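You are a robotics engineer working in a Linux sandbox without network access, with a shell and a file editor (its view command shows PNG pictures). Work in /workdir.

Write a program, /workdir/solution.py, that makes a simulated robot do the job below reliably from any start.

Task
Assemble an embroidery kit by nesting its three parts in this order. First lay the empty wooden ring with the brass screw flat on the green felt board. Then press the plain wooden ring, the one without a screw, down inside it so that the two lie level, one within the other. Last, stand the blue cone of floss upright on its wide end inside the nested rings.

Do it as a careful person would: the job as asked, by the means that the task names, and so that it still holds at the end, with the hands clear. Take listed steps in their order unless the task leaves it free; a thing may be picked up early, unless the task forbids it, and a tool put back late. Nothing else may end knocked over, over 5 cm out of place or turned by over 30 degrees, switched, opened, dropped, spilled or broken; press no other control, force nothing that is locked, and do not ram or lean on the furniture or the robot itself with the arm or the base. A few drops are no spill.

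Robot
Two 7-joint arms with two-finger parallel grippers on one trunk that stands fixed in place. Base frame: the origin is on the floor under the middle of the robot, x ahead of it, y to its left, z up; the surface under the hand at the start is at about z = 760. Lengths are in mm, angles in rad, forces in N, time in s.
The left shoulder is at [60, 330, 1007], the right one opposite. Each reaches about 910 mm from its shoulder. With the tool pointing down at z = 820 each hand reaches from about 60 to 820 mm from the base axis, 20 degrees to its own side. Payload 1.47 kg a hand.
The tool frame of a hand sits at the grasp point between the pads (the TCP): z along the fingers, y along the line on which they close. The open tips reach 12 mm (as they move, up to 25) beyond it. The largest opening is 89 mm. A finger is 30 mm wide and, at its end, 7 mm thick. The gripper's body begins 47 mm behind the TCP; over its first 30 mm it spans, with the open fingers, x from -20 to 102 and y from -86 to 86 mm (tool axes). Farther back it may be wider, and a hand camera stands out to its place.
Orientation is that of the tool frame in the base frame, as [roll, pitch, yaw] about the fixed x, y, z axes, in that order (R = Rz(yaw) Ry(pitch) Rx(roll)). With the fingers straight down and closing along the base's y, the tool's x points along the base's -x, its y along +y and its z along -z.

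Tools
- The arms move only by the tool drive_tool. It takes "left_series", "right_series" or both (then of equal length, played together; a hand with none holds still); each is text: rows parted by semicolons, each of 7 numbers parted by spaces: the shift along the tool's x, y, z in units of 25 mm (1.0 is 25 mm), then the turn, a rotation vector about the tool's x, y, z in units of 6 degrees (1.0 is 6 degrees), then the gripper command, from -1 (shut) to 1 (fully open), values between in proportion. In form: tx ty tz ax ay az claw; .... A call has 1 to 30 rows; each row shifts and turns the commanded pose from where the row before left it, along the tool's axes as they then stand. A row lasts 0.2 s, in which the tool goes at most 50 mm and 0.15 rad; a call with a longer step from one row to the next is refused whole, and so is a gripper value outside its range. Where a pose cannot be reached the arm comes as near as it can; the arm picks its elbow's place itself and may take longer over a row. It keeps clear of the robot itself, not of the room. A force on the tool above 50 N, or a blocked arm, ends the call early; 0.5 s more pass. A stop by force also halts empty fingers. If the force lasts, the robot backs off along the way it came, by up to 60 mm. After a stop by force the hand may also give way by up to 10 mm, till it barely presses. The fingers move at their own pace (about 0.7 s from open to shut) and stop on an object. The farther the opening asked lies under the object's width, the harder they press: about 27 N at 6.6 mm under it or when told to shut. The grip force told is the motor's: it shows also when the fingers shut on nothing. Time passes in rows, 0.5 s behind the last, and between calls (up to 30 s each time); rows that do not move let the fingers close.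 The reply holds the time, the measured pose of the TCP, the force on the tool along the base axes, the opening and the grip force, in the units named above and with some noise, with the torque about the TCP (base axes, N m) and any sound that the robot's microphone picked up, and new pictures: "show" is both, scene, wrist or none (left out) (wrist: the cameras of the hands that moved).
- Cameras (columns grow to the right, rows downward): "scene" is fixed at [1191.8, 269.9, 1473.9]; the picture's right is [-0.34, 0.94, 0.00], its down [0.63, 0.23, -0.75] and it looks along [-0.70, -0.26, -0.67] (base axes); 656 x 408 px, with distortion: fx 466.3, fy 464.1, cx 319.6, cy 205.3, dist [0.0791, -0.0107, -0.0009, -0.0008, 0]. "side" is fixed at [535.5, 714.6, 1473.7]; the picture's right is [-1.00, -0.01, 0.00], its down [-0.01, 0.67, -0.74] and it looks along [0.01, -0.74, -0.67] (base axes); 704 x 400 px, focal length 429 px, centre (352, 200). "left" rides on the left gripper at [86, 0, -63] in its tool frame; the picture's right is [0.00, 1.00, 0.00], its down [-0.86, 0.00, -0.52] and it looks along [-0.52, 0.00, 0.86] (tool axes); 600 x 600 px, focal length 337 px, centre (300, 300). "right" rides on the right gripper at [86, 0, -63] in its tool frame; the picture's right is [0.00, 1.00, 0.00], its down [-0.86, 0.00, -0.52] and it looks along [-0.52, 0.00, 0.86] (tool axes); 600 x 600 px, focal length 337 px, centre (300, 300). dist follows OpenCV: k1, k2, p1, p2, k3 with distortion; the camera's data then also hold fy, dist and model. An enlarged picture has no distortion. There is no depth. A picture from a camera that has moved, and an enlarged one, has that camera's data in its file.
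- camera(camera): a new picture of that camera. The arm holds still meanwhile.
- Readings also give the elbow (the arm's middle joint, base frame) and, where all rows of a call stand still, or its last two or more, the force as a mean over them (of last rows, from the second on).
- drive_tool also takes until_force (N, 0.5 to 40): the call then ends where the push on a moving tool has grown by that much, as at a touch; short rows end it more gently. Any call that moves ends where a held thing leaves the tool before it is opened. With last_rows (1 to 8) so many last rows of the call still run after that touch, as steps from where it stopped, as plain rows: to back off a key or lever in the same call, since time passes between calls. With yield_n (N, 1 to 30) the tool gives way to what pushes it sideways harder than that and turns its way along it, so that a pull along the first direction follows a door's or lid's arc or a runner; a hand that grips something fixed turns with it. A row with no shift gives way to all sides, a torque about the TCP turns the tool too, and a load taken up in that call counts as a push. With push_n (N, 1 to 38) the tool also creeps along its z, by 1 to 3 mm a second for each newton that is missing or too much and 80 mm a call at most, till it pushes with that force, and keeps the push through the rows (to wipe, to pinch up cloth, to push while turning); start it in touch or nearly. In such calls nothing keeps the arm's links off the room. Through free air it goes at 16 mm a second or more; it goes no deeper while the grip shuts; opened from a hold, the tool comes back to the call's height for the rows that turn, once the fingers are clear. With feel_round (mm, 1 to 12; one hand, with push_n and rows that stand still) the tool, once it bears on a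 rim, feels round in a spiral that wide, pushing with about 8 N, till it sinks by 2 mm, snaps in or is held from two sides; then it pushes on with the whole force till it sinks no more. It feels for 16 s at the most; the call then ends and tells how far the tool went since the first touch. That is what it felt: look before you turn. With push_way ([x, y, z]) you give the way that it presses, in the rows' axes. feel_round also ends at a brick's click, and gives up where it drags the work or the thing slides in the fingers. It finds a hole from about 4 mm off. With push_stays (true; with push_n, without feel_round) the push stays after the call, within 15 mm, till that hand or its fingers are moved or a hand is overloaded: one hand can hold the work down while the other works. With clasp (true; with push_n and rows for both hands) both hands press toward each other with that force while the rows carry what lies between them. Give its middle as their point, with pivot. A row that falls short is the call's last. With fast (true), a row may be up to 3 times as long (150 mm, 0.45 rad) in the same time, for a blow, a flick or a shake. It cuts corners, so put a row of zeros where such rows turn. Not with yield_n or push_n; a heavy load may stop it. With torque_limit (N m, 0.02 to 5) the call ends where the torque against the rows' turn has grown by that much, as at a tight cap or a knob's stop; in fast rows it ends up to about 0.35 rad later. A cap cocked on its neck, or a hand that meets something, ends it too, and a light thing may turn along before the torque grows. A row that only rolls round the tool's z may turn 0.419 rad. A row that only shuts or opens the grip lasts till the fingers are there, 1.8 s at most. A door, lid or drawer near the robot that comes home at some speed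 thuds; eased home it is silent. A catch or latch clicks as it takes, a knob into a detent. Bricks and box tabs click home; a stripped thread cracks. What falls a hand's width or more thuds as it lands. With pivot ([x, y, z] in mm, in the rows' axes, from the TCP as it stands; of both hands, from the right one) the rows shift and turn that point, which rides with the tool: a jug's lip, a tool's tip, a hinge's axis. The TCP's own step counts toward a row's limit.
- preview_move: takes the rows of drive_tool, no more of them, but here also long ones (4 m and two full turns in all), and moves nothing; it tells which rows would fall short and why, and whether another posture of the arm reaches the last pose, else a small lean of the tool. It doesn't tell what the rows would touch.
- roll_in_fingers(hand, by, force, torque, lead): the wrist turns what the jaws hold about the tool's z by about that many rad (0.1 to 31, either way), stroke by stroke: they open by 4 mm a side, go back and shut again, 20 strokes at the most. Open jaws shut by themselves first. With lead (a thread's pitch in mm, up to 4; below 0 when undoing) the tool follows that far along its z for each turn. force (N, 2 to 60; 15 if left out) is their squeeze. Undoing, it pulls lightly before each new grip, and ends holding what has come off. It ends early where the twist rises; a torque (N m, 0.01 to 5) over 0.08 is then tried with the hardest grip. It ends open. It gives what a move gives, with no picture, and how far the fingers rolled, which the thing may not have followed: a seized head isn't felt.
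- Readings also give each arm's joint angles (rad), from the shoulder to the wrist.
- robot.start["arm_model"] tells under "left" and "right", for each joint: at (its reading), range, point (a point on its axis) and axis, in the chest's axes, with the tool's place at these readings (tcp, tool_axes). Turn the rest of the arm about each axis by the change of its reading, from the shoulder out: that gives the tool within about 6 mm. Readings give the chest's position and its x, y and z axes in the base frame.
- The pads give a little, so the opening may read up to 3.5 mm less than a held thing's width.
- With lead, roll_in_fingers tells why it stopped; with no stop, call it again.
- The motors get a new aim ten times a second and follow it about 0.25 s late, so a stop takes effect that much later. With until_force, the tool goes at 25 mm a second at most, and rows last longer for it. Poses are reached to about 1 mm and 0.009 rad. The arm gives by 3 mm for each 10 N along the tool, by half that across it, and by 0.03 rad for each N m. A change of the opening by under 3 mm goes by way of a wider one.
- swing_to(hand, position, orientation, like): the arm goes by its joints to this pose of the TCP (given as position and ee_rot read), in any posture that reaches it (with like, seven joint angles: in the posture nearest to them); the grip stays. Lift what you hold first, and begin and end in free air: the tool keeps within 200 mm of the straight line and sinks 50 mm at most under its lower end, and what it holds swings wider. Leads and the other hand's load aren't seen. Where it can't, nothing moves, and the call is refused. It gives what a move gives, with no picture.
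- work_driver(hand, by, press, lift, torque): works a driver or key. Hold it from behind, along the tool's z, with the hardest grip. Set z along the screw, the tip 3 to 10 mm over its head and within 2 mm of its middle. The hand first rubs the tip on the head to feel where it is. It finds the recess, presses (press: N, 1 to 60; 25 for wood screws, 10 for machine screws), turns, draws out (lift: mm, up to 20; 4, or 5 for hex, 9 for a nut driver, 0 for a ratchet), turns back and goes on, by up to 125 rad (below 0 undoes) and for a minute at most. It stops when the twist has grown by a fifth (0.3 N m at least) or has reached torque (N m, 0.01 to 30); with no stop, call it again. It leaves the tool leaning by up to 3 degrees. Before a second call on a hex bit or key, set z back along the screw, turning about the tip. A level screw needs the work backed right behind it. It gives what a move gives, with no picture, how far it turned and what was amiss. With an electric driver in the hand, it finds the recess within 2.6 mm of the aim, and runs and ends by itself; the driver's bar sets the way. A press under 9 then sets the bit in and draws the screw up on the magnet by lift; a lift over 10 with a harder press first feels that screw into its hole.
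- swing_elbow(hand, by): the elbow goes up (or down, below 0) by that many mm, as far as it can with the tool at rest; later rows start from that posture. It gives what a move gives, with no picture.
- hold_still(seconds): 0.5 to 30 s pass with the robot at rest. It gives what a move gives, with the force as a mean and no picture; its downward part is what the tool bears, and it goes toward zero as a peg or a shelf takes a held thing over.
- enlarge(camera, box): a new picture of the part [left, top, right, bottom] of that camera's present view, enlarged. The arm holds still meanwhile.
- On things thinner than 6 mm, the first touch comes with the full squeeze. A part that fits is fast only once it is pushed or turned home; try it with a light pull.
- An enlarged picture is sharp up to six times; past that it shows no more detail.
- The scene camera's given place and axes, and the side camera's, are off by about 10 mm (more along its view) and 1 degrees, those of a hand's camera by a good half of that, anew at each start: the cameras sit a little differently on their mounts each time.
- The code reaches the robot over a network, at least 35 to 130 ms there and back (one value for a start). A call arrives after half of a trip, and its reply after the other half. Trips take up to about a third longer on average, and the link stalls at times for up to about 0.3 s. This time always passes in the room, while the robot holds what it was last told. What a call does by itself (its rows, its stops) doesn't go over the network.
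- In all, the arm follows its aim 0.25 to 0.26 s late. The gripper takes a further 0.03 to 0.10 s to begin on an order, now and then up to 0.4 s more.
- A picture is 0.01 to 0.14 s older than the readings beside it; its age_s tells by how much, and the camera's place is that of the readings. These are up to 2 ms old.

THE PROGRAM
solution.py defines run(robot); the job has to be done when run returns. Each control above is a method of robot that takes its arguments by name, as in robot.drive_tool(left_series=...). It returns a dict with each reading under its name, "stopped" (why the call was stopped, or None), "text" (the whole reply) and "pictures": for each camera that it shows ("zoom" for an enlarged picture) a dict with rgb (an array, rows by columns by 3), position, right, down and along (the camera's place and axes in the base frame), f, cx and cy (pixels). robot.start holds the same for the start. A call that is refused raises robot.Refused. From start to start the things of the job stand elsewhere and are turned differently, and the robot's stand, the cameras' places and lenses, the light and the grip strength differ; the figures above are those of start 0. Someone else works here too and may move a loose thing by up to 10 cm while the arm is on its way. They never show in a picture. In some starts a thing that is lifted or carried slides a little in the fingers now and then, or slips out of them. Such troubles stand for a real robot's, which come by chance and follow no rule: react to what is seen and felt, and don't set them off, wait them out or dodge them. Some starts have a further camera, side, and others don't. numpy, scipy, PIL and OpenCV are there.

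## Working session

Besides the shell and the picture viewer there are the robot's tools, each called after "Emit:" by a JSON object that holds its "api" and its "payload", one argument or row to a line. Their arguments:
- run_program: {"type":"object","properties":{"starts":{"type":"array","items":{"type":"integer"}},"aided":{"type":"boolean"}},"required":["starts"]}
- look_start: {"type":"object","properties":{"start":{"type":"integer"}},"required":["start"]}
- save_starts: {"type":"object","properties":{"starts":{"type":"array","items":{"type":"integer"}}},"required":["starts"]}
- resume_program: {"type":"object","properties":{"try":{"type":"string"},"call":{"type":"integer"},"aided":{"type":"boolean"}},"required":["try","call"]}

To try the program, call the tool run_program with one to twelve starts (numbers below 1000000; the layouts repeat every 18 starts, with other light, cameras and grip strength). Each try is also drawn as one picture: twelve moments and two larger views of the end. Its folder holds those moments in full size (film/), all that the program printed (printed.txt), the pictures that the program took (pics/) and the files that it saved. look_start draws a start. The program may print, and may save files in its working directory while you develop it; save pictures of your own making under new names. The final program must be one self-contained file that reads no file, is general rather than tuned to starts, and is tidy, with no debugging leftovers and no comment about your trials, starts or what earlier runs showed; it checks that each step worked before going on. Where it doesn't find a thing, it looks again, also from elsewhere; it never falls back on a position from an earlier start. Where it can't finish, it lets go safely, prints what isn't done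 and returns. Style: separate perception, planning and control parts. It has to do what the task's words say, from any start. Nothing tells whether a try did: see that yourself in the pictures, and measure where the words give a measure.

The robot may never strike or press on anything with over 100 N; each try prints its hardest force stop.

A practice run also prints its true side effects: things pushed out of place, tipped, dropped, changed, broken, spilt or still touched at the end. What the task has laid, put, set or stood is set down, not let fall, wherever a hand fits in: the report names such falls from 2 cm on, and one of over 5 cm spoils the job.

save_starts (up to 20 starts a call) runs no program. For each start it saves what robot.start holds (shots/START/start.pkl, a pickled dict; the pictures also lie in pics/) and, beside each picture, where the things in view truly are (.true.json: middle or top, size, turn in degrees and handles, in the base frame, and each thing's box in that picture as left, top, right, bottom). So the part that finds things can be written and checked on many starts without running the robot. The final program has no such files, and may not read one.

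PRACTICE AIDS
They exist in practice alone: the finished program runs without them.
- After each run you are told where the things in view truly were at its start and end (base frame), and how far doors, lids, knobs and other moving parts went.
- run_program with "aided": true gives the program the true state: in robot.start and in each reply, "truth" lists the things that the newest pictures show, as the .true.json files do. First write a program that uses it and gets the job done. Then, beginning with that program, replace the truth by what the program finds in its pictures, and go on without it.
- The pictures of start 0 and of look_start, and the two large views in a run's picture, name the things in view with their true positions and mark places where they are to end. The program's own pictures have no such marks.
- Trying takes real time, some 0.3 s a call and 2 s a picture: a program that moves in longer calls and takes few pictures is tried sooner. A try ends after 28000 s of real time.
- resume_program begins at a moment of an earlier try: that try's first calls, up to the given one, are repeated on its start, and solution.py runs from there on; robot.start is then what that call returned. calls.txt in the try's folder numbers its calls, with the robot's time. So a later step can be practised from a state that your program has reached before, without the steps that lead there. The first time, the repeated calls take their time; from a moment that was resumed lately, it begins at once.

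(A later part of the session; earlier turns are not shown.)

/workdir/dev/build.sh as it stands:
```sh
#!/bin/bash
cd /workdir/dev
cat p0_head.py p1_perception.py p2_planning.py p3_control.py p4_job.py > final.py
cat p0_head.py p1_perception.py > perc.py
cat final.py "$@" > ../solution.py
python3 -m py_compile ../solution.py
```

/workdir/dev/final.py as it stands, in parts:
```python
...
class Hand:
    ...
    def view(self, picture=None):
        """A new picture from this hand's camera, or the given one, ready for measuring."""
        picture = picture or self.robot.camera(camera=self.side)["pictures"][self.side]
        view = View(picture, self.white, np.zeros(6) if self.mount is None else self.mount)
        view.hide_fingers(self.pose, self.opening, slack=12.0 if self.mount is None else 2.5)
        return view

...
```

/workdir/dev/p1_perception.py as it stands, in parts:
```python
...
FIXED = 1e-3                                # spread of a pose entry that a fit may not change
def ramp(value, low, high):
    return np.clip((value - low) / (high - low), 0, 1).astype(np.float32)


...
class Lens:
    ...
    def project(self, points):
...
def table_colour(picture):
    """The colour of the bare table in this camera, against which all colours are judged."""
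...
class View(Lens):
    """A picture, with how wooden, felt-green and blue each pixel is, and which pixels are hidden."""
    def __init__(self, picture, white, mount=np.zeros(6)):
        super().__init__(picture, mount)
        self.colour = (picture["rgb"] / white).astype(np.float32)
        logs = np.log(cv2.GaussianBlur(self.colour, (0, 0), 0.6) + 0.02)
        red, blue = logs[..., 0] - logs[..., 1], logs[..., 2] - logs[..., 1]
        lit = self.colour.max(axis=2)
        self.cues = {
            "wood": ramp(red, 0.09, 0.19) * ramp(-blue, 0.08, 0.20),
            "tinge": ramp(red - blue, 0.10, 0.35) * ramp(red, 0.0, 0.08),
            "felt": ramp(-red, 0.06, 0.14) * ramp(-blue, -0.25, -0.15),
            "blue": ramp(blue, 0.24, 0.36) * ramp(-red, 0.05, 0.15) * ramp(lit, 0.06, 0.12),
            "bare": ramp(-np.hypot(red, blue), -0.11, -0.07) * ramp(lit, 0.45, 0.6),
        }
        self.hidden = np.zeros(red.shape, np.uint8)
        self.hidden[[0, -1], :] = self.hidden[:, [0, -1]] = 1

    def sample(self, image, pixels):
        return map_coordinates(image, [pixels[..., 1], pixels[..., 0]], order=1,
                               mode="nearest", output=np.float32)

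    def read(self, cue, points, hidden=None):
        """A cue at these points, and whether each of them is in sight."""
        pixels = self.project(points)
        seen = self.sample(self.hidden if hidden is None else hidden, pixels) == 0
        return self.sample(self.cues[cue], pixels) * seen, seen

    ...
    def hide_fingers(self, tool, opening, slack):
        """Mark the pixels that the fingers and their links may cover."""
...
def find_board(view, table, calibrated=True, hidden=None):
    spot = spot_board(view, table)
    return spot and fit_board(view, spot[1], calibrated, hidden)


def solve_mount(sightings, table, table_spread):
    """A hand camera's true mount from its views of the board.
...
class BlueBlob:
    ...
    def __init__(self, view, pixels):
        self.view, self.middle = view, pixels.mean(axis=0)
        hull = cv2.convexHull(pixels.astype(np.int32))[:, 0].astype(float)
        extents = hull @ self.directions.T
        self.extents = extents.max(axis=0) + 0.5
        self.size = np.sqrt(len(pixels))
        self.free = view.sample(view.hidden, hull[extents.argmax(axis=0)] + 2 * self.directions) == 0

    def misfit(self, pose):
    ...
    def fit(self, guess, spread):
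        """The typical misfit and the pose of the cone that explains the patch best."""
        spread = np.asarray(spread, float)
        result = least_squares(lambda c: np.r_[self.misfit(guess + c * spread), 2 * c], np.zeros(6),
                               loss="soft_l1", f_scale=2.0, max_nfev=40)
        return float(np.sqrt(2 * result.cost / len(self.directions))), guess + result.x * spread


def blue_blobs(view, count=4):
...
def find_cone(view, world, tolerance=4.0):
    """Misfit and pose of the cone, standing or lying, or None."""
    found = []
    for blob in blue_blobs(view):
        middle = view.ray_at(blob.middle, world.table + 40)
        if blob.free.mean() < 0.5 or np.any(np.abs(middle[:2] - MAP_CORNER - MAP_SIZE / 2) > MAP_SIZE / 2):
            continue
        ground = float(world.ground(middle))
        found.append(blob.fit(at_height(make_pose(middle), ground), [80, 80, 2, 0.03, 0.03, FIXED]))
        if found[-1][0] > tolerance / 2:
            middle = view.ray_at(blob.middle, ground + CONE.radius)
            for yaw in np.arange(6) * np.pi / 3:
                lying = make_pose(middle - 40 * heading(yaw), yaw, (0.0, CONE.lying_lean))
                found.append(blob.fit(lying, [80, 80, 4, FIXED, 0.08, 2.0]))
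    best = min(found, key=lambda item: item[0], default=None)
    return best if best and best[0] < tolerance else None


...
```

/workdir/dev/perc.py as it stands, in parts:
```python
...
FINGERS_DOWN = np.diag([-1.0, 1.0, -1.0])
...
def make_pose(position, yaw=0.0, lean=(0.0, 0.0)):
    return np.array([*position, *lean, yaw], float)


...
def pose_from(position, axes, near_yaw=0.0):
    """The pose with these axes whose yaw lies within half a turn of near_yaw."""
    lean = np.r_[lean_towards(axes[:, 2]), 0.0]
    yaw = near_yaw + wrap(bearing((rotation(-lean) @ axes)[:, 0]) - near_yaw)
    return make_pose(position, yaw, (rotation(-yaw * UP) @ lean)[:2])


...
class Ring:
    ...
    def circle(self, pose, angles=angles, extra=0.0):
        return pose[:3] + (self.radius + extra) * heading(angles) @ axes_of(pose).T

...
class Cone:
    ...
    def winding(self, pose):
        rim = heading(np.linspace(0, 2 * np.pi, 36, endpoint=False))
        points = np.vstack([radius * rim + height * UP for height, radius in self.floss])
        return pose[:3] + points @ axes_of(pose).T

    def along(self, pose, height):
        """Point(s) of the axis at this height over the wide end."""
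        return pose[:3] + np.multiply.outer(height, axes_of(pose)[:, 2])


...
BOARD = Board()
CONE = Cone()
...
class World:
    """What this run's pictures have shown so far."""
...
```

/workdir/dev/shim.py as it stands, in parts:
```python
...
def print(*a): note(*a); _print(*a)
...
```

View /tmp/sheet.png

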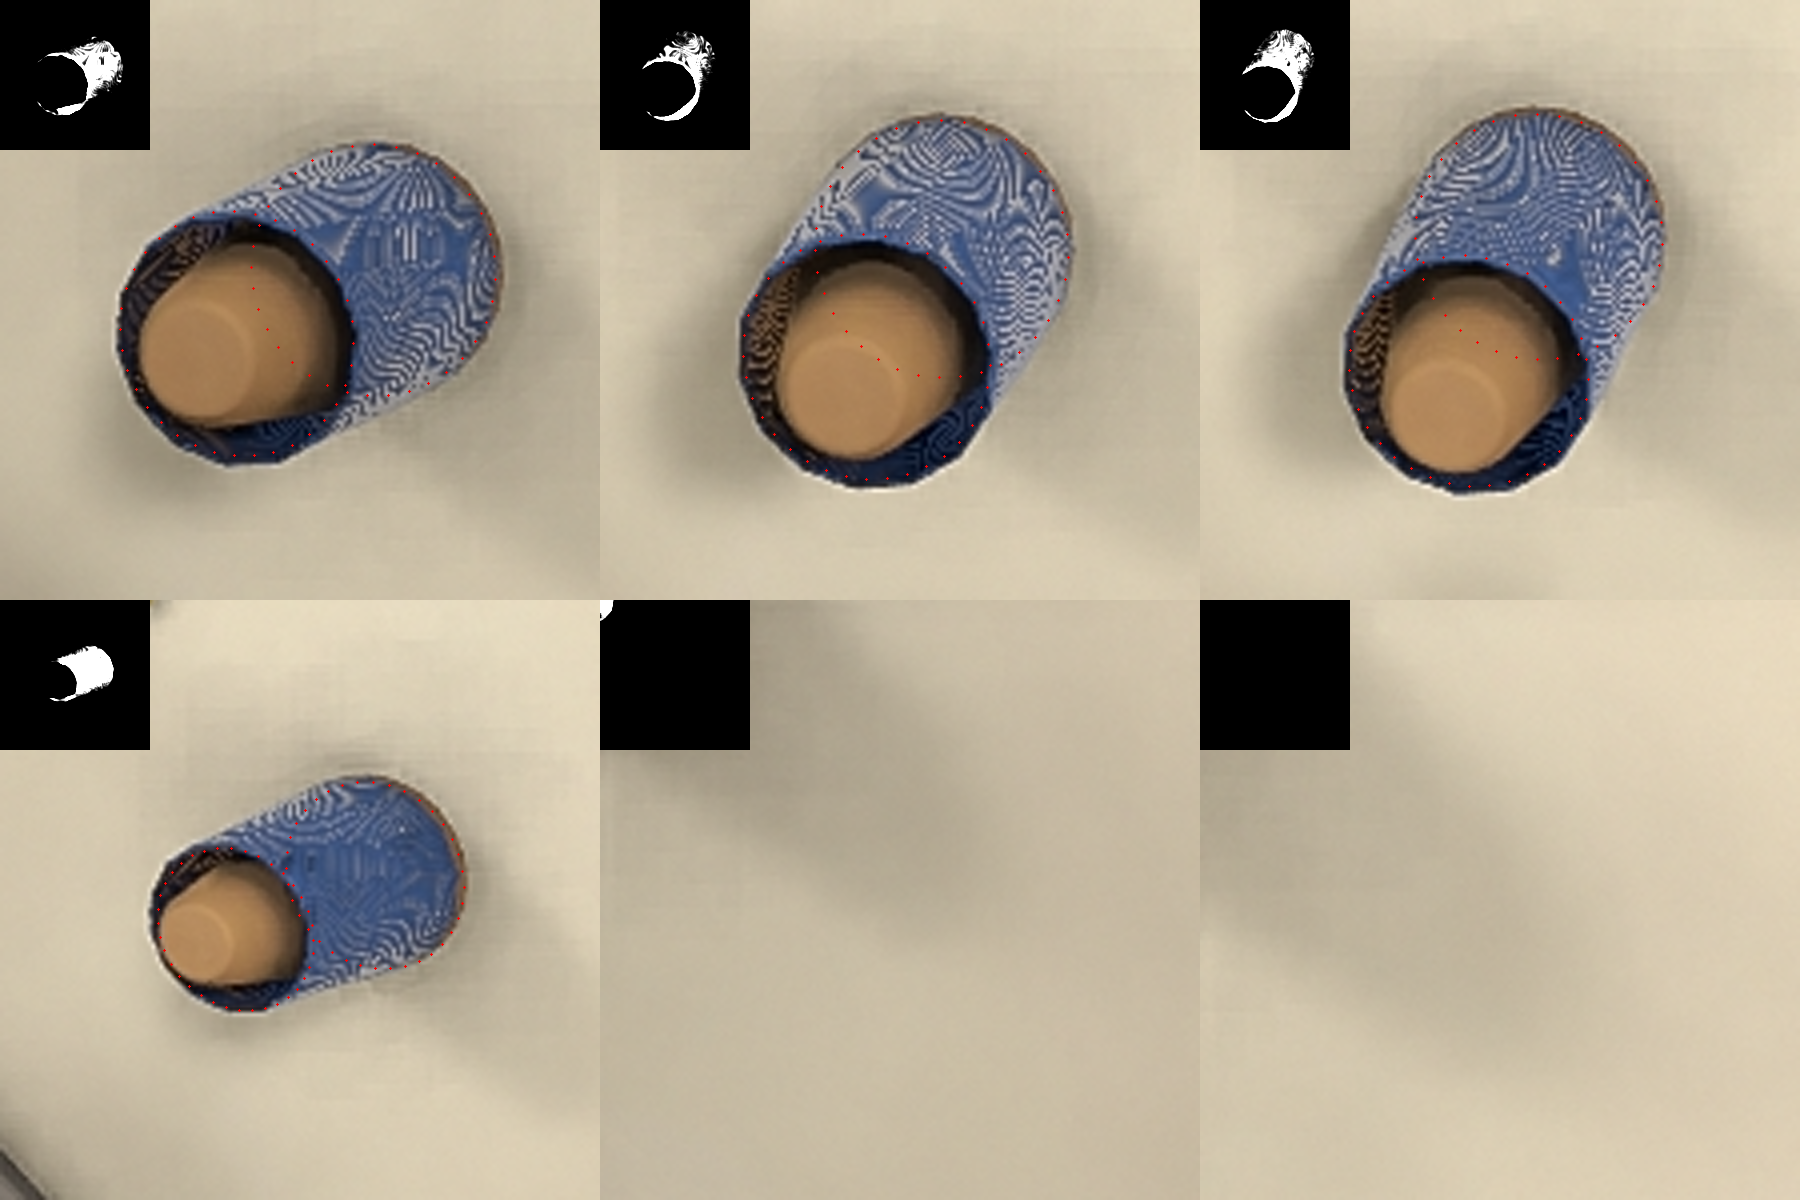

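```bash
cd /workdir/dev; python3 - <<'EOF'
import re
s=open('p1_perception.py').read()
s=s.replace('''        logs = np.log(cv2.GaussianBlur(self.colour, (0, 0), 0.6) + 0.02)
        red, blue = logs[..., 0] - logs[..., 1], logs[..., 2] - logs[..., 1]
        lit = self.colour.max(axis=2)
        self.cues = {
            "wood": ramp(red, 0.09, 0.19) * ramp(-blue, 0.08, 0.20),
            "tinge": ramp(red - blue, 0.10, 0.35) * ramp(red, 0.0, 0.08),
            "felt": ramp(-red, 0.06, 0.14) * ramp(-blue, -0.25, -0.15),
            "blue": ramp(blue, 0.24, 0.36) * ramp(-red, 0.05, 0.15) * ramp(lit, 0.06, 0.12),
            "bare": ramp(-np.hypot(red, blue), -0.11, -0.07) * ramp(lit, 0.45, 0.6),
        }
''','''        red, blue, lit = self.hues(0.6)
        self.cues = {
            "wood": ramp(red, 0.09, 0.19) * ramp(-blue, 0.08, 0.20),
            "tinge": ramp(red - blue, 0.10, 0.35) * ramp(red, 0.0, 0.08),
            "felt": ramp(-red, 0.06, 0.14) * ramp(-blue, -0.25, -0.15),
            "bare": ramp(-np.hypot(red, blue), -0.11, -0.07) * ramp(lit, 0.45, 0.6),
        }
        red, blue, lit = self.hues(1.3)     # the floss is finely striped
        self.cues["blue"] = ramp(blue, 0.20, 0.32) * ramp(-red, 0.02, 0.10) * ramp(lit, 0.06, 0.12)
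        self.cues["core"] = np.maximum(ramp(red, 0.06, 0.14), ramp(-lit, -0.36, -0.26))
''')
s=s.replace('''    def sample(self, image, pixels):
''','''    def hues(self, blur):
        """How much redder and bluer than green each pixel is, and how bright."""
        colour = cv2.GaussianBlur(self.colour, (0, 0), blur)
        logs = np.log(colour + 0.02)
        return logs[..., 0] - logs[..., 1], logs[..., 2] - logs[..., 1], colour.max(axis=2)

    def sample(self, image, pixels):
''')
s=s.replace('''        self.free = view.sample(view.hidden, hull[extents.argmax(axis=0)] + 2 * self.directions) == 0
''','''        # Behind a finger, or where the cardboard core shows, the winding may reach farther.
        beyond = hull[extents.argmax(axis=0)] + 3 * self.directions
        self.free = (view.sample(view.hidden, beyond) == 0) & (view.sample(view.cues["core"], beyond) < 0.5)
''')
s=s.replace("[80, 80, 2, 0.03, 0.03, FIXED]","[80, 80, FIXED, FIXED, FIXED, FIXED]")
open('p1_perception.py','w').write(s)
EOF
./build.sh shim.py
cat > t_cone.py <<'EOF'
import sys,pickle; from final import *
from PIL import Image
np.set_printoptions(precision=2,suppress=True,linewidth=200)
tiles=[]
def show(v,pose):
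    c=v.project(CONE.along(pose,48)).astype(int); h=int(np.ptp(v.project(CONE.winding(pose)),axis=0).max()*.7); h=min(h,299)
    x0,y0=np.clip(c-h,0,600-2*h); z=400/(2*h)
    im=v.picture['rgb'].copy()
    cs,_=cv2.findContours((v.cues['blue']>.5).astype(np.uint8),cv2.RETR_LIST,cv2.CHAIN_APPROX_NONE)
    im=cv2.resize(im[y0:y0+2*h,x0:x0+2*h],(400,400),interpolation=cv2.INTER_CUBIC)
    for c_ in cs: cv2.polylines(im,[np.round((c_-[x0,y0]+.5)*z).astype(np.int32)],True,(255,255,0),1)
    for p in v.project(CONE.winding(pose)): cv2.circle(im,tuple(np.round((p-[x0,y0]+.5)*z).astype(int).tolist()),1,(255,0,0),-1)
    tiles.append(im)
start,log=pickle.load(open('../runs/007_start0/log.pkl','rb'))
white=table_colour(start['pictures']['left'])
mount=np.r_[-0.49,3.0,-7.49,np.radians([-0.315,0.356,-0.403])]
for k in (18,24,52,49):
    v=View(log[k][2]['pictures']['left'],white,mount)
    f=find_cone(v,World(),20); print(k,f); show(v,f[1])
d=pickle.load(open('../runs/005_start1/log.pkl','rb'))
print(type(d),len(d)); 
print([ (type(x), len(x)) for x in d][:3])
pickle.dump(tiles,open('/tmp/tiles.pkl','wb'))
Image.fromarray(np.hstack(tiles)).save('/tmp/sheet.png')
EOF
python3 t_cone.py; cat e2.py | head -120
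```

```text
18 (4.902696545500016, array([772.63, 359.61, 760.  ,   0.  ,  -0.  ,  -0.  ]))
24 (3.884162056051656, array([772.99, 360.01, 760.  ,   0.  ,   0.  ,  -0.  ]))
52 (3.478760798810038, array([773.13, 359.88, 760.  ,   0.  ,   0.  ,  -0.  ]))
49 (5.726194469141862, array([772.62, 356.21, 760.  ,   0.  ,  -0.  ,   0.  ]))
<class 'list'> 30
[(<class 'dict'>, 7), (<class 'dict'>, 7), (<class 'dict'>, 7)]
def unit(a): return np.array([np.cos(a), np.sin(a), 0])
def views(A, c, sg, tag):
    for yaw, z, back in ((2.9, 880, 30), (1.6, 950, 0), (1.9, 850, 10), (0.8, 900, 20)):
        A.go(np.r_[c[:2], z]-unit(sg*yaw)*back, sg*yaw, hold=1)
        T = snap(A, tag)
    return T
def run(robot):
    T = truth(robot.start)
    L, R = Arm(robot, 'left'), Arm(robot, 'right')
    R.go([400, -400, 1000], -0.6)
    T = views(L, np.array(T['outer ring']['top']), 1, 'outer')
    o = np.array(T['outer ring']['top']); b = np.array(T['felt bead board']['centre'])
    yaw = np.radians(60); ty = unit(yaw+np.pi/2)
    g = o+68*ty
    L.go([*g[:2], 810], yaw, claw=-0.4, hold=1); snap(L, 'pre')
    L.go([*g[:2], 790], yaw)
    L.go([*g[:2], 775], step=2, ease=False, until_force=3); z0 = L.cmd[2]
    L.go([*g[:2], z0+2]); L.grip(-1); snap(L, 'grip')
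    L.go([*g[:2], z0+40], step=15, hold=1); snap(L, 'held_outer')
    yaw = np.radians(0); ty = unit(yaw+np.pi/2); g = b+68*ty
    L.go([*g[:2], z0+40], yaw, step=25, hold=1); snap(L, 'held_outer_board')
    L.go([*g[:2], z0+15], step=15)
    L.go([*g[:2], z0], step=2, ease=False, until_force=3)
    L.grip(-0.5); snap(L, 'rel')
    L.go([*g[:2], 860]); L.go([b[0]-10, b[1], 880], hold=1, claw=1); snap(L, 'outer_on_board')
    L.go([420, 380, 1000], 0.6)
    T = views(R, np.array(T['inner hoop ring']['centre']), -1, 'inner')
    i = np.array(T['inner hoop ring']['centre'])
    yaw = np.radians(-45); ty = unit(yaw+np.pi/2); g = i-62.5*ty
    R.go([*g[:2], 810], yaw, claw=-0.4, hold=1); snap(R, 'pre')
    R.go([*g[:2], 790], yaw)
    R.go([*g[:2], 775], step=2, ease=False, until_force=3); z0 = R.cmd[2]
    R.go([*g[:2], z0+5.5]); R.grip(-1); snap(R, 'grip')
    R.go([*g[:2], z0+45], step=15, hold=1); T = snap(R, 'held_inner')
    o = np.array(T['outer ring']['top']); off = np.array(T['inner hoop ring']['centre'])-R.p
    g = o-off
    R.go([*g[:2], z0+60], step=25, hold=1); T = snap(R, 'hover')
    R.go([*g[:2], z0+28], step=15, hold=1); T = snap(R, 'hover_low')
    R.go([*g[:2], z0+10], step=2, ease=False, until_force=3); T = snap(R, 'inserted')
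    R.grip(-0.7); snap(R, 'released')
    R.go([*g[:2], 830]); R.go([o[0]-10, o[1], 870], hold=1, claw=1); snap(R, 'nested')
    for k in (0, 2.1, 4.2):
        g = o+63*unit(k)
        R.go([*g[:2], 815], claw=-1); R.go([*g[:2], 795], step=2, ease=False, until_force=6); R.go([*g[:2], 820], quiet=True)
    R.go([400, -400, 1000], -0.6, claw=1)
    c = np.array(T['floss cone']['centre']); yaw = 0.6; tilt = 0.45
    ax = down(yaw, tilt)[:, 2]
    g = np.r_[c[:2], 825]
    L.go(g-ax*130, yaw, tilt, hold=1); T = snap(L, 'cone'); c = np.array(T['floss cone']['centre']); g = np.r_[c[:2], 825]
    L.go(g-ax*70, yaw, tilt, hold=1); snap(L, 'cone')
    L.go(g, yaw, tilt, step=15); snap(L, 'cone_in')
    L.grip(-1); snap(L, 'cone_grip')
    L.go(g+[0, 0, 40], yaw, tilt, step=15, hold=1); snap(L, 'cone_held')
    L.go([*o[:2], 865], -0.2, tilt, step=25, hold=1); snap(L, 'cone_over')
    L.go([*o[:2], 840], -0.2, tilt, step=10)
    L.go([*o[:2], 825], -0.2, tilt, step=2, ease=False, until_force=3)
    L.grip(1); snap(L, 'cone_rel')
    L.go(L.cmd[:3]-down(-0.2, tilt)[:, 2]*100, -0.2, tilt, hold=1); snap(L, 'end')
```

View /tmp/sheet.png

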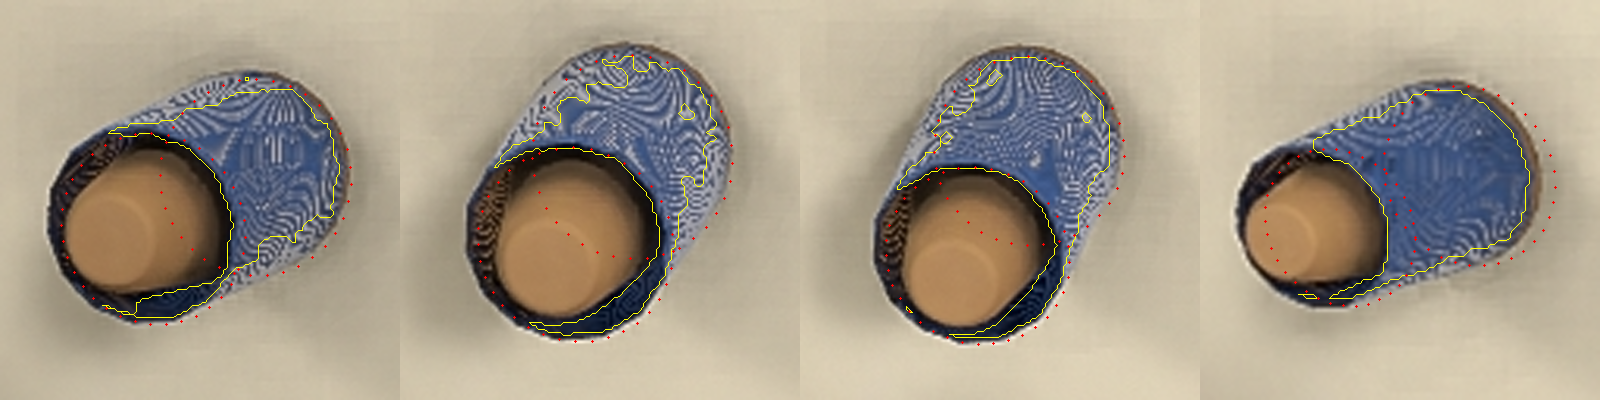

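```bash
cd /workdir/dev; cat > t_hue.py <<'EOF'
import sys,pickle,glob,json; from final import *
np.set_printoptions(precision=2,suppress=True,linewidth=200)
start,log=pickle.load(open('../runs/007_start0/log.pkl','rb'))
white=table_colour(start['pictures']['left']); print(white)
v=View(log[24][2]['pictures']['left'],white)
r,b,l=v.hues(1.3)
for y in (200,212,225): print(y);print(r[y,255:350:4]);print(b[y,255:350:4]);print(l[y,255:350:4])
print('mat',r[300,100],b[300,100],l[300,100], 'cloth',r[10,430],b[10,430],l[10,430])
d=pickle.load(open('../runs/005_start1/log.pkl','rb'))
print([(k,x['tag']) for k,x in enumerate(d)], d[0].keys())
# felt hue in hand cameras over saved starts
for s in range(36):
    st=pickle.load(open(f'../shots/{s}/start.pkl','rb'))
    out=[]
    for cam in ('left','right','scene'):
        p=st['pictures'][cam]; v=View(p,table_colour(p)); r,b,l=v.hues(1.3)
        m=cv2.erode((v.cues['felt']>.9).astype(np.uint8),np.ones((7,7)))>0
        out.append((cam,np.percentile(r[m],[50]),np.percentile(b[m],[50,99])) if m.sum()>200 else None)
    print(s,out)
EOF
python3 t_hue.py
```

```text
[209. 196. 170.]
200
[-0.01 -0.01 -0.   -0.01 -0.   -0.   -0.01 -0.04 -0.06 -0.07 -0.1  -0.09 -0.08 -0.1  -0.15 -0.16 -0.13 -0.13 -0.05  0.02 -0.   -0.01 -0.01 -0.  ]
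[0.01 0.01 0.01 0.01 0.01 0.01 0.03 0.11 0.19 0.21 0.25 0.26 0.25 0.28 0.34 0.36 0.32 0.32 0.24 0.03 0.02 0.02 0.01 0.01]
[0.94 0.92 0.91 0.9  0.87 0.84 0.79 0.83 0.82 0.83 0.8  0.82 0.84 0.82 0.79 0.79 0.78 0.74 0.63 0.71 0.87 0.92 0.96 0.98]
212
[-0.01 -0.   -0.01 -0.01 -0.02 -0.06 -0.08 -0.08 -0.2  -0.17 -0.13 -0.15 -0.14 -0.15 -0.16 -0.15 -0.12 -0.13 -0.12 -0.11 -0.04  0.01 -0.   -0.01]
[0.01 0.01 0.01 0.   0.07 0.17 0.21 0.22 0.39 0.36 0.31 0.33 0.34 0.35 0.36 0.35 0.29 0.29 0.29 0.29 0.21 0.   0.01 0.01]
[0.91 0.9  0.87 0.82 0.84 0.87 0.84 0.88 0.76 0.81 0.83 0.83 0.8  0.81 0.82 0.84 0.88 0.86 0.84 0.8  0.63 0.74 0.84 0.92]
225
[-0.    0.   -0.04 -0.14  0.    0.23  0.2   0.16  0.16  0.17  0.18  0.06 -0.11 -0.15 -0.23 -0.19 -0.17 -0.14 -0.11 -0.1  -0.06 -0.01 -0.01 -0.01]
[ 0.   -0.01  0.12  0.35  0.28 -0.16 -0.23 -0.2  -0.15 -0.15 -0.1   0.11  0.35  0.33  0.42  0.39  0.37  0.33  0.29  0.29  0.2   0.05 -0.    0.  ]
[0.84 0.74 0.73 0.61 0.24 0.13 0.13 0.18 0.23 0.22 0.18 0.17 0.33 0.77 0.78 0.8  0.8  0.83 0.89 0.84 0.85 0.72 0.77 0.83]
mat 0.0096573075 0.011730777 0.97726613 cloth -0.03431268 0.106205165 1.3341535
[(0, 'outer'), (1, 'outer'), (2, 'outer'), (3, 'outer'), (4, 'pre'), (5, 'grip'), (6, 'held_outer'), (7, 'held_outer_board'), (8, 'rel'), (9, 'outer_on_board'), (10, 'inner'), (11, 'inner'), (12, 'inner'), (13, 'inner'), (14, 'pre'), (15, 'grip'), (16, 'held_inner'), (17, 'hover'), (18, 'hover_low'), (19, 'inserted'), (20, 'released'), (21, 'nested'), (22, 'cone'), (23, 'cone'), (24, 'cone_in'), (25, 'cone_grip'), (26, 'cone_held'), (27, 'cone_over'), (28, 'cone_rel'), (29, 'end')] dict_keys(['tag', 'side', 'pic', 'p', 'R', 'gap', 'truth'])
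0 [('left', array([-0.21]), array([-0.01,  0.12])), ('right', array([-0.21]), array([-0.02, -0.  ])), ('scene', array([-0.21]), array([-0.01,  0.  ]))]
1 [('left', array([-0.27]), array([0.11, 0.14])), ('right', array([-0.21]), array([-0.01,  0.01])), ('scene', array([-0.21]), array([-0.01,  0.1 ]))]
2 [('left', array([-0.27]), array([0.11, 0.12])), ('right', array([-0.2]), array([-0.02, -0.01])), ('scene', array([-0.22]), array([-0.01,  0.14]))]
3 [('left', array([-0.21]), array([-0.02,  0.12])), ('right', array([-0.19]), array([-0.02, -0.01])), ('scene', array([-0.2]), array([-0.02,  0.12]))]
4 [('left', array([-0.2]), array([-0.02,  0.12])), ('right', array([-0.2]), array([-0.02, -0.  ])), ('scene', array([-0.21]), array([-0.01,  0.02]))]
5 [('left', array([-0.2]), array([-0.03,  0.11])), ('right', array([-0.21]), array([-0.02, -0.  ])), ('scene', array([-0.21]), array([-0.03,  0.11]))]
6 [('left', array([-0.27]), array([0.1 , 0.14])), ('right', array([-0.21]), array([-0.02, -0.  ])), ('scene', array([-0.22]), array([-0.01,  0.13]))]
7 [('left', array([-0.21]), array([-0.02,  0.12])), ('right', array([-0.2]), array([-0.03, -0.  ])), ('scene', array([-0.21]), array([-0.01,  0.  ]))]
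8 [('left', array([-0.21]), array([-0.03,  0.12])), ('right', array([-0.2]), array([-0.02,  0.02])), ('scene', array([-0.21]), array([-0.02,  0.13]))]
9 [('left', array([-0.26]), array([0.11, 0.14])), ('right', array([-0.21]), array([-0.02,  0.12])), ('scene', array([-0.21]), array([-0.01,  0.11]))]
10 [('left', array([-0.2]), array([-0.04,  0.11])), ('right', array([-0.18]), array([-0.05, -0.03])), ('scene', array([-0.16]), array([-0.03,  0.11]))]
11 [('left', array([-0.25]), array([0.09, 0.13])), ('right', array([-0.19]), array([-0.03, -0.01])), ('scene', array([-0.21]), array([-0.02,  0.12]))]
12 [('left', array([-0.22]), array([-0.01,  0.12])), ('right', array([-0.21]), array([-0.02,  0.  ])), ('scene', array([-0.23]), array([-0.02,  0.13]))]
13 [('left', array([-0.2]), array([-0.01,  0.13])), ('right', array([-0.2]), array([-0.02,  0.13])), ('scene', array([-0.2]), array([-0.02,  0.12]))]
14 [('left', array([-0.2]), array([-0.04, -0.01])), ('right', array([-0.21]), array([-0.03, -0.01])), ('scene', array([-0.22]), array([-0.02,  0.13]))]
15 [('left', array([-0.28]), array([0.12, 0.14])), ('right', array([-0.19]), array([-0.01,  0.  ])), ('scene', array([-0.21]), array([-0.01,  0.11]))]
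16 [('left', array([-0.21]), array([-0.02,  0.13])), ('right', array([-0.2]), array([-0.02,  0.01])), ('scene', array([-0.22]), array([-0.02,  0.12]))]
17 [('left', array([-0.2]), array([-0.01,  0.13])), ('right', array([-0.18]), array([-0.04, -0.02])), ('scene', array([-0.19]), array([-0.02,  0.11]))]
18 [('left', array([-0.21]), array([-0.01,  0.12])), ('right', array([-0.22]), array([-0.01,  0.02])), ('scene', array([-0.22]), array([-0.02,  0.12]))]
19 [('left', array([-0.28]), array([0.11, 0.13])), ('right', array([-0.17]), array([-0.09, -0.08])), ('scene', array([-0.22]), array([-0.01,  0.14]))]
20 [('left', array([-0.26]), array([0.11, 0.14])), ('right', array([-0.21]), array([-0.02, -0.01])), ('scene', array([-0.21]), array([-0.02, -0.01]))]
21 [('left', array([-0.22]), array([-0.03,  0.09])), ('right', array([-0.19]), array([-0.03, -0.  ])), ('scene', array([-0.19]), array([-0.02,  0.12]))]
22 [('left', array([-0.26]), array([0.11, 0.14])), ('right', array([-0.2]), array([-0.02, -0.  ])), ('scene', array([-0.2]), array([-0.01,  0.12]))]
23 [('left', array([-0.21]), array([-0.01,  0.12])), ('right', array([-0.2]), array([-0.01,  0.  ])), ('scene', array([-0.21]), array([-0.01,  0.08]))]
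24 [('left', array([-0.21]), array([-0.02,  0.12])), ('right', array([-0.19]), array([-0.02, -0.  ])), ('scene', array([-0.21]), array([-0.01,  0.14]))]
25 [('left', array([-0.23]), array([-0.  ,  0.12])), ('right', array([-0.21]), array([-0.01,  0.  ])), ('scene', array([-0.21]), array([-0.01,  0.  ]))]
26 [('left', array([-0.22]), array([-0.01,  0.13])), ('right', array([-0.21]), array([-0.02,  0.01])), ('scene', array([-0.21]), array([-0.02,  0.11]))]
27 [('left', array([-0.25]), array([0.11, 0.15])), ('right', array([-0.19]), array([-0.02, -0.  ])), ('scene', array([-0.21]), array([-0.02, -0.  ]))]
28 [('left', array([-0.26]), array([0.11, 0.14])), ('right', array([-0.21]), array([-0.03, -0.01])), ('scene', array([-0.21]), array([-0.03,  0.07]))]
29 [('left', array([-0.25]), array([0.11, 0.14])), ('right', array([-0.19]), array([-0.03, -0.02])), ('scene', array([-0.19]), array([-0.03,  0.09]))]
30 [('left', array([-0.2]), array([-0.02,  0.11])), ('right', array([-0.18]), array([-0.04, -0.03])), ('scene', array([-0.17]), array([-0.04,  0.07]))]
31 [('left', array([-0.23]), array([0.1 , 0.13])), ('right', array([-0.2]), array([-0.02, -0.  ])), ('scene', array([-0.2]), array([-0.01,  0.  ]))]
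32 [('left', array([-0.21]), array([-0.01,  0.12])), ('right', array([-0.21]), array([-0.03, -0.  ])), ('scene', array([-0.22]), array([-0.01,  0.13]))]
33 [('left', array([-0.26]), array([0.11, 0.14])), ('right', array([-0.21]), array([-0.02, -0.  ])), ('scene', array([-0.21]), array([-0.01,  0.12]))]
34 [('left', array([-0.22]), array([-0.01,  0.12])), ('right', array([-0.22]), array([-0.01,  0.  ])), ('scene', array([-0.22]), array([-0.01,  0.  ]))]
35 [('left', array([-0.26]), array([0.11, 0.13])), ('right', array([-0.19]), array([-0.02, -0.01])), ('scene', array([-0.21]), array([-0.02,  0.1 ]))]
```

```bash
cd /workdir/dev; python3 - <<'EOF'
s=open('p1_perception.py').read()
s=s.replace('''ramp(blue, 0.20, 0.32) * ramp(-red, 0.02, 0.10) * ramp(lit, 0.06, 0.12)''','''ramp(blue + 0.3 * red, 0.12, 0.18) * ramp(-red, 0.0, 0.06) * ramp(lit, 0.06, 0.12)''')
open('p1_perception.py','w').write(s)
s=open('t_cone.py').read()
s=s[:s.index("d=pickle.load(open('../runs/005")]+'''
d=pickle.load(open('../runs/005_start1/log.pkl','rb'))
st=pickle.load(open('../shots/1/start.pkl','rb')); white=table_colour(st['pictures']['left'])
# mount from board views
S=[]
for x in d:
    if x['side']=='left':
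        v=View(x['pic'],white); v.hide_fingers(pose_from(x['p'],x['R']@FINGERS_DOWN),x['gap'],10)
        f=find_board(v,760,False)
        if f and f.matched>60: S.append((v,f))
mount,board,mis=solve_mount(S,760,.01); print(len(S),mount,board,mis)
w=World(); w.poses[BOARD]=board
for k in range(22,30):
    x=d[k]; v=View(x['pic'],white,mount); tool=pose_from(x['p'],x['R']@FINGERS_DOWN); v.hide_fingers(tool,x['gap'],2.5)
    T=x['truth']['floss cone']['centre']; t=make_pose(np.array(T)-[0,0,48])
    if k in (25,26,27):
        f=[b.fit(t+[3,-3,2,0,0,0],[25,25,25,.4,.4,FIXED]) for b in blue_blobs(v,1)][0]
    else: f=find_cone(v,w,20)
    print(k,x['tag'],f,t[:3]); show(v,f[1] if f else t)
Image.fromarray(np.vstack([np.hstack(tiles[i:i+4]) for i in range(0,12,4)])).save('/tmp/sheet.png')
'''
open('t_cone.py','w').write(s)
EOF
./build.sh shim.py; python3 t_cone.py
```

```text
18 (3.188461477196884, array([773. , 359.6, 760. ,   0. ,  -0. ,   0. ]))
24 (2.4967897722997923, array([773.27, 359.67, 760.  ,   0.  ,  -0.  ,   0.  ]))
52 (2.3085964631158244, array([773.28, 359.83, 760.  ,   0.  ,  -0.  ,   0.  ]))
49 (3.5714599988100817, array([774.02, 359.63, 760.  ,   0.  ,  -0.  ,   0.  ]))
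4 [-2.49  3.75 -9.65  0.01  0.02 -0.01] [465.15 -35.17 760.01   0.     0.     2.79] 5877.88827130274Traceback (most recent call last):
  File "/workdir/dev/t_cone.py", line 34, in <module>
    T=x['truth']['floss cone']['centre']; t=make_pose(np.array(T)-[0,0,48])
      ~~~~~~~~~~^^^^^^^^^^^^^^
TypeError: list indices must be integers or slices, not str
```

View /tmp/sheet.png

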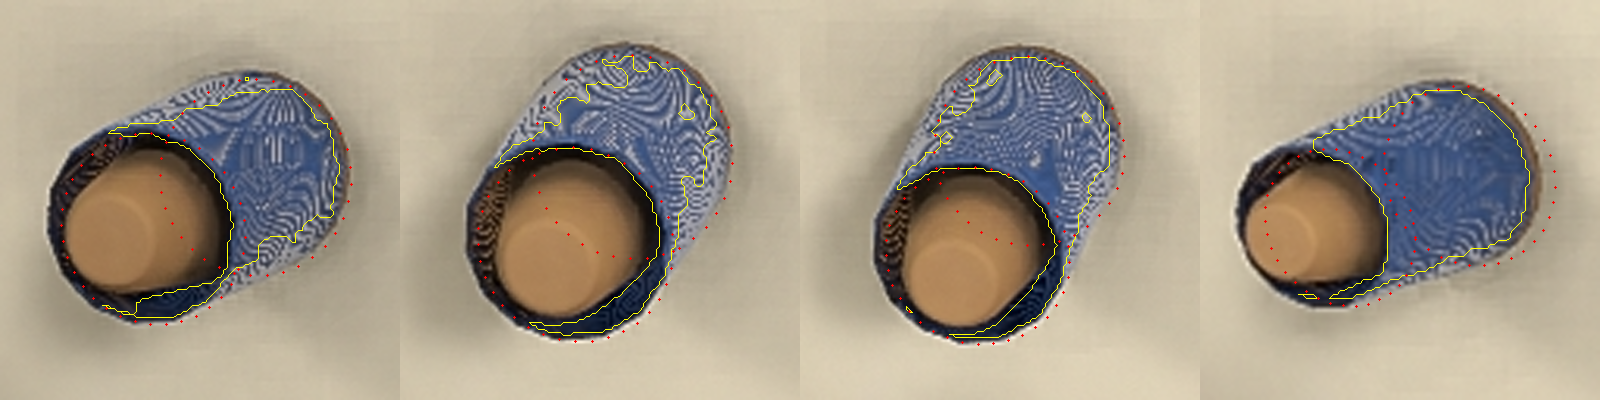

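```bash
cd /workdir/dev; python3 - <<'EOF'
s=open('t_cone.py').read()
s=s.replace("if f and f.matched>60: S.append((v,f))","if f: print(x['tag'],f.matched,f.share,f.pose)\n        if f and f.matched>60 and f.pose[1]<100: S.append((v,f))\n        elif f: bad=x['pic']['rgb']; Image.fromarray(bad).save('/tmp/bad.png')")
s=s.replace("T=x['truth']['floss cone']['centre']","T=[t['centre'] for t in x['truth'] if t['name']=='floss cone' and t['centre'][1]>-300][0]")
open('t_cone.py','w').write(s)
EOF
python3 t_cone.py
```

```text
18 (3.188461477196884, array([773. , 359.6, 760. ,   0. ,  -0. ,   0. ]))
24 (2.4967897722997923, array([773.27, 359.67, 760.  ,   0.  ,  -0.  ,   0.  ]))
52 (2.3085964631158244, array([773.28, 359.83, 760.  ,   0.  ,  -0.  ,   0.  ]))
49 (3.5714599988100817, array([774.02, 359.63, 760.  ,   0.  ,  -0.  ,   0.  ]))
held_outer_board 51 0.796875 [471.52 -17.55 748.62  -0.01  -0.     2.8 ]
outer_on_board 117 0.8863636363636364 [465.72 -29.07 749.21  -0.01  -0.01   2.8 ]
cone 71 0.6228070175438597 [1034.01  666.72  770.17    0.21   -0.06    0.76]
cone 69 0.6448598130841121 [1034.42  666.76  778.01    0.17   -0.16    0.79]
end 141 0.88125 [470.94 -30.46 750.44  -0.01  -0.01   2.81]
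2 [-2.49  3.75 -9.65  0.01  0.02 -0.01] [465.15 -35.17 760.01   0.     0.     2.79] 0.11400937265729487
22 cone (2.6168061712924495, array([729.88, 352.41, 760.  ,   0.  ,  -0.  ,   0.  ])) [726. 358. 760.]
23 cone (2.171688051776116, array([729.09, 351.92, 760.  ,   0.  ,  -0.  ,  -0.  ])) [726. 358. 760.]
24 cone_in (2.1990892626712695, array([730.81, 352.88, 760.  ,   0.  ,   0.  ,  -0.  ])) [726. 358. 760.]
25 cone_grip (0.8974023617768685, array([729.74, 352.23, 763.94,   0.14,  -0.16,   0.  ])) [727. 357. 760.]
26 cone_held (0.8668148010160249, array([730.61, 352.62, 802.66,   0.12,  -0.14,  -0.  ])) [726. 357. 799.]
27 cone_over (0.38879398566248313, array([459.5 , -37.46, 802.8 ,   0.02,  -0.  ,   0.  ])) [463. -32. 800.]
28 cone_rel (2.2792386143245644, array([462.2 , -38.26, 768.  ,   0.  ,  -0.  ,   0.  ])) [464. -32. 768.]
29 end (1.2054970782604437, array([464.63, -38.38, 768.  ,   0.  ,   0.  ,   0.  ])) [464. -32. 768.]
```

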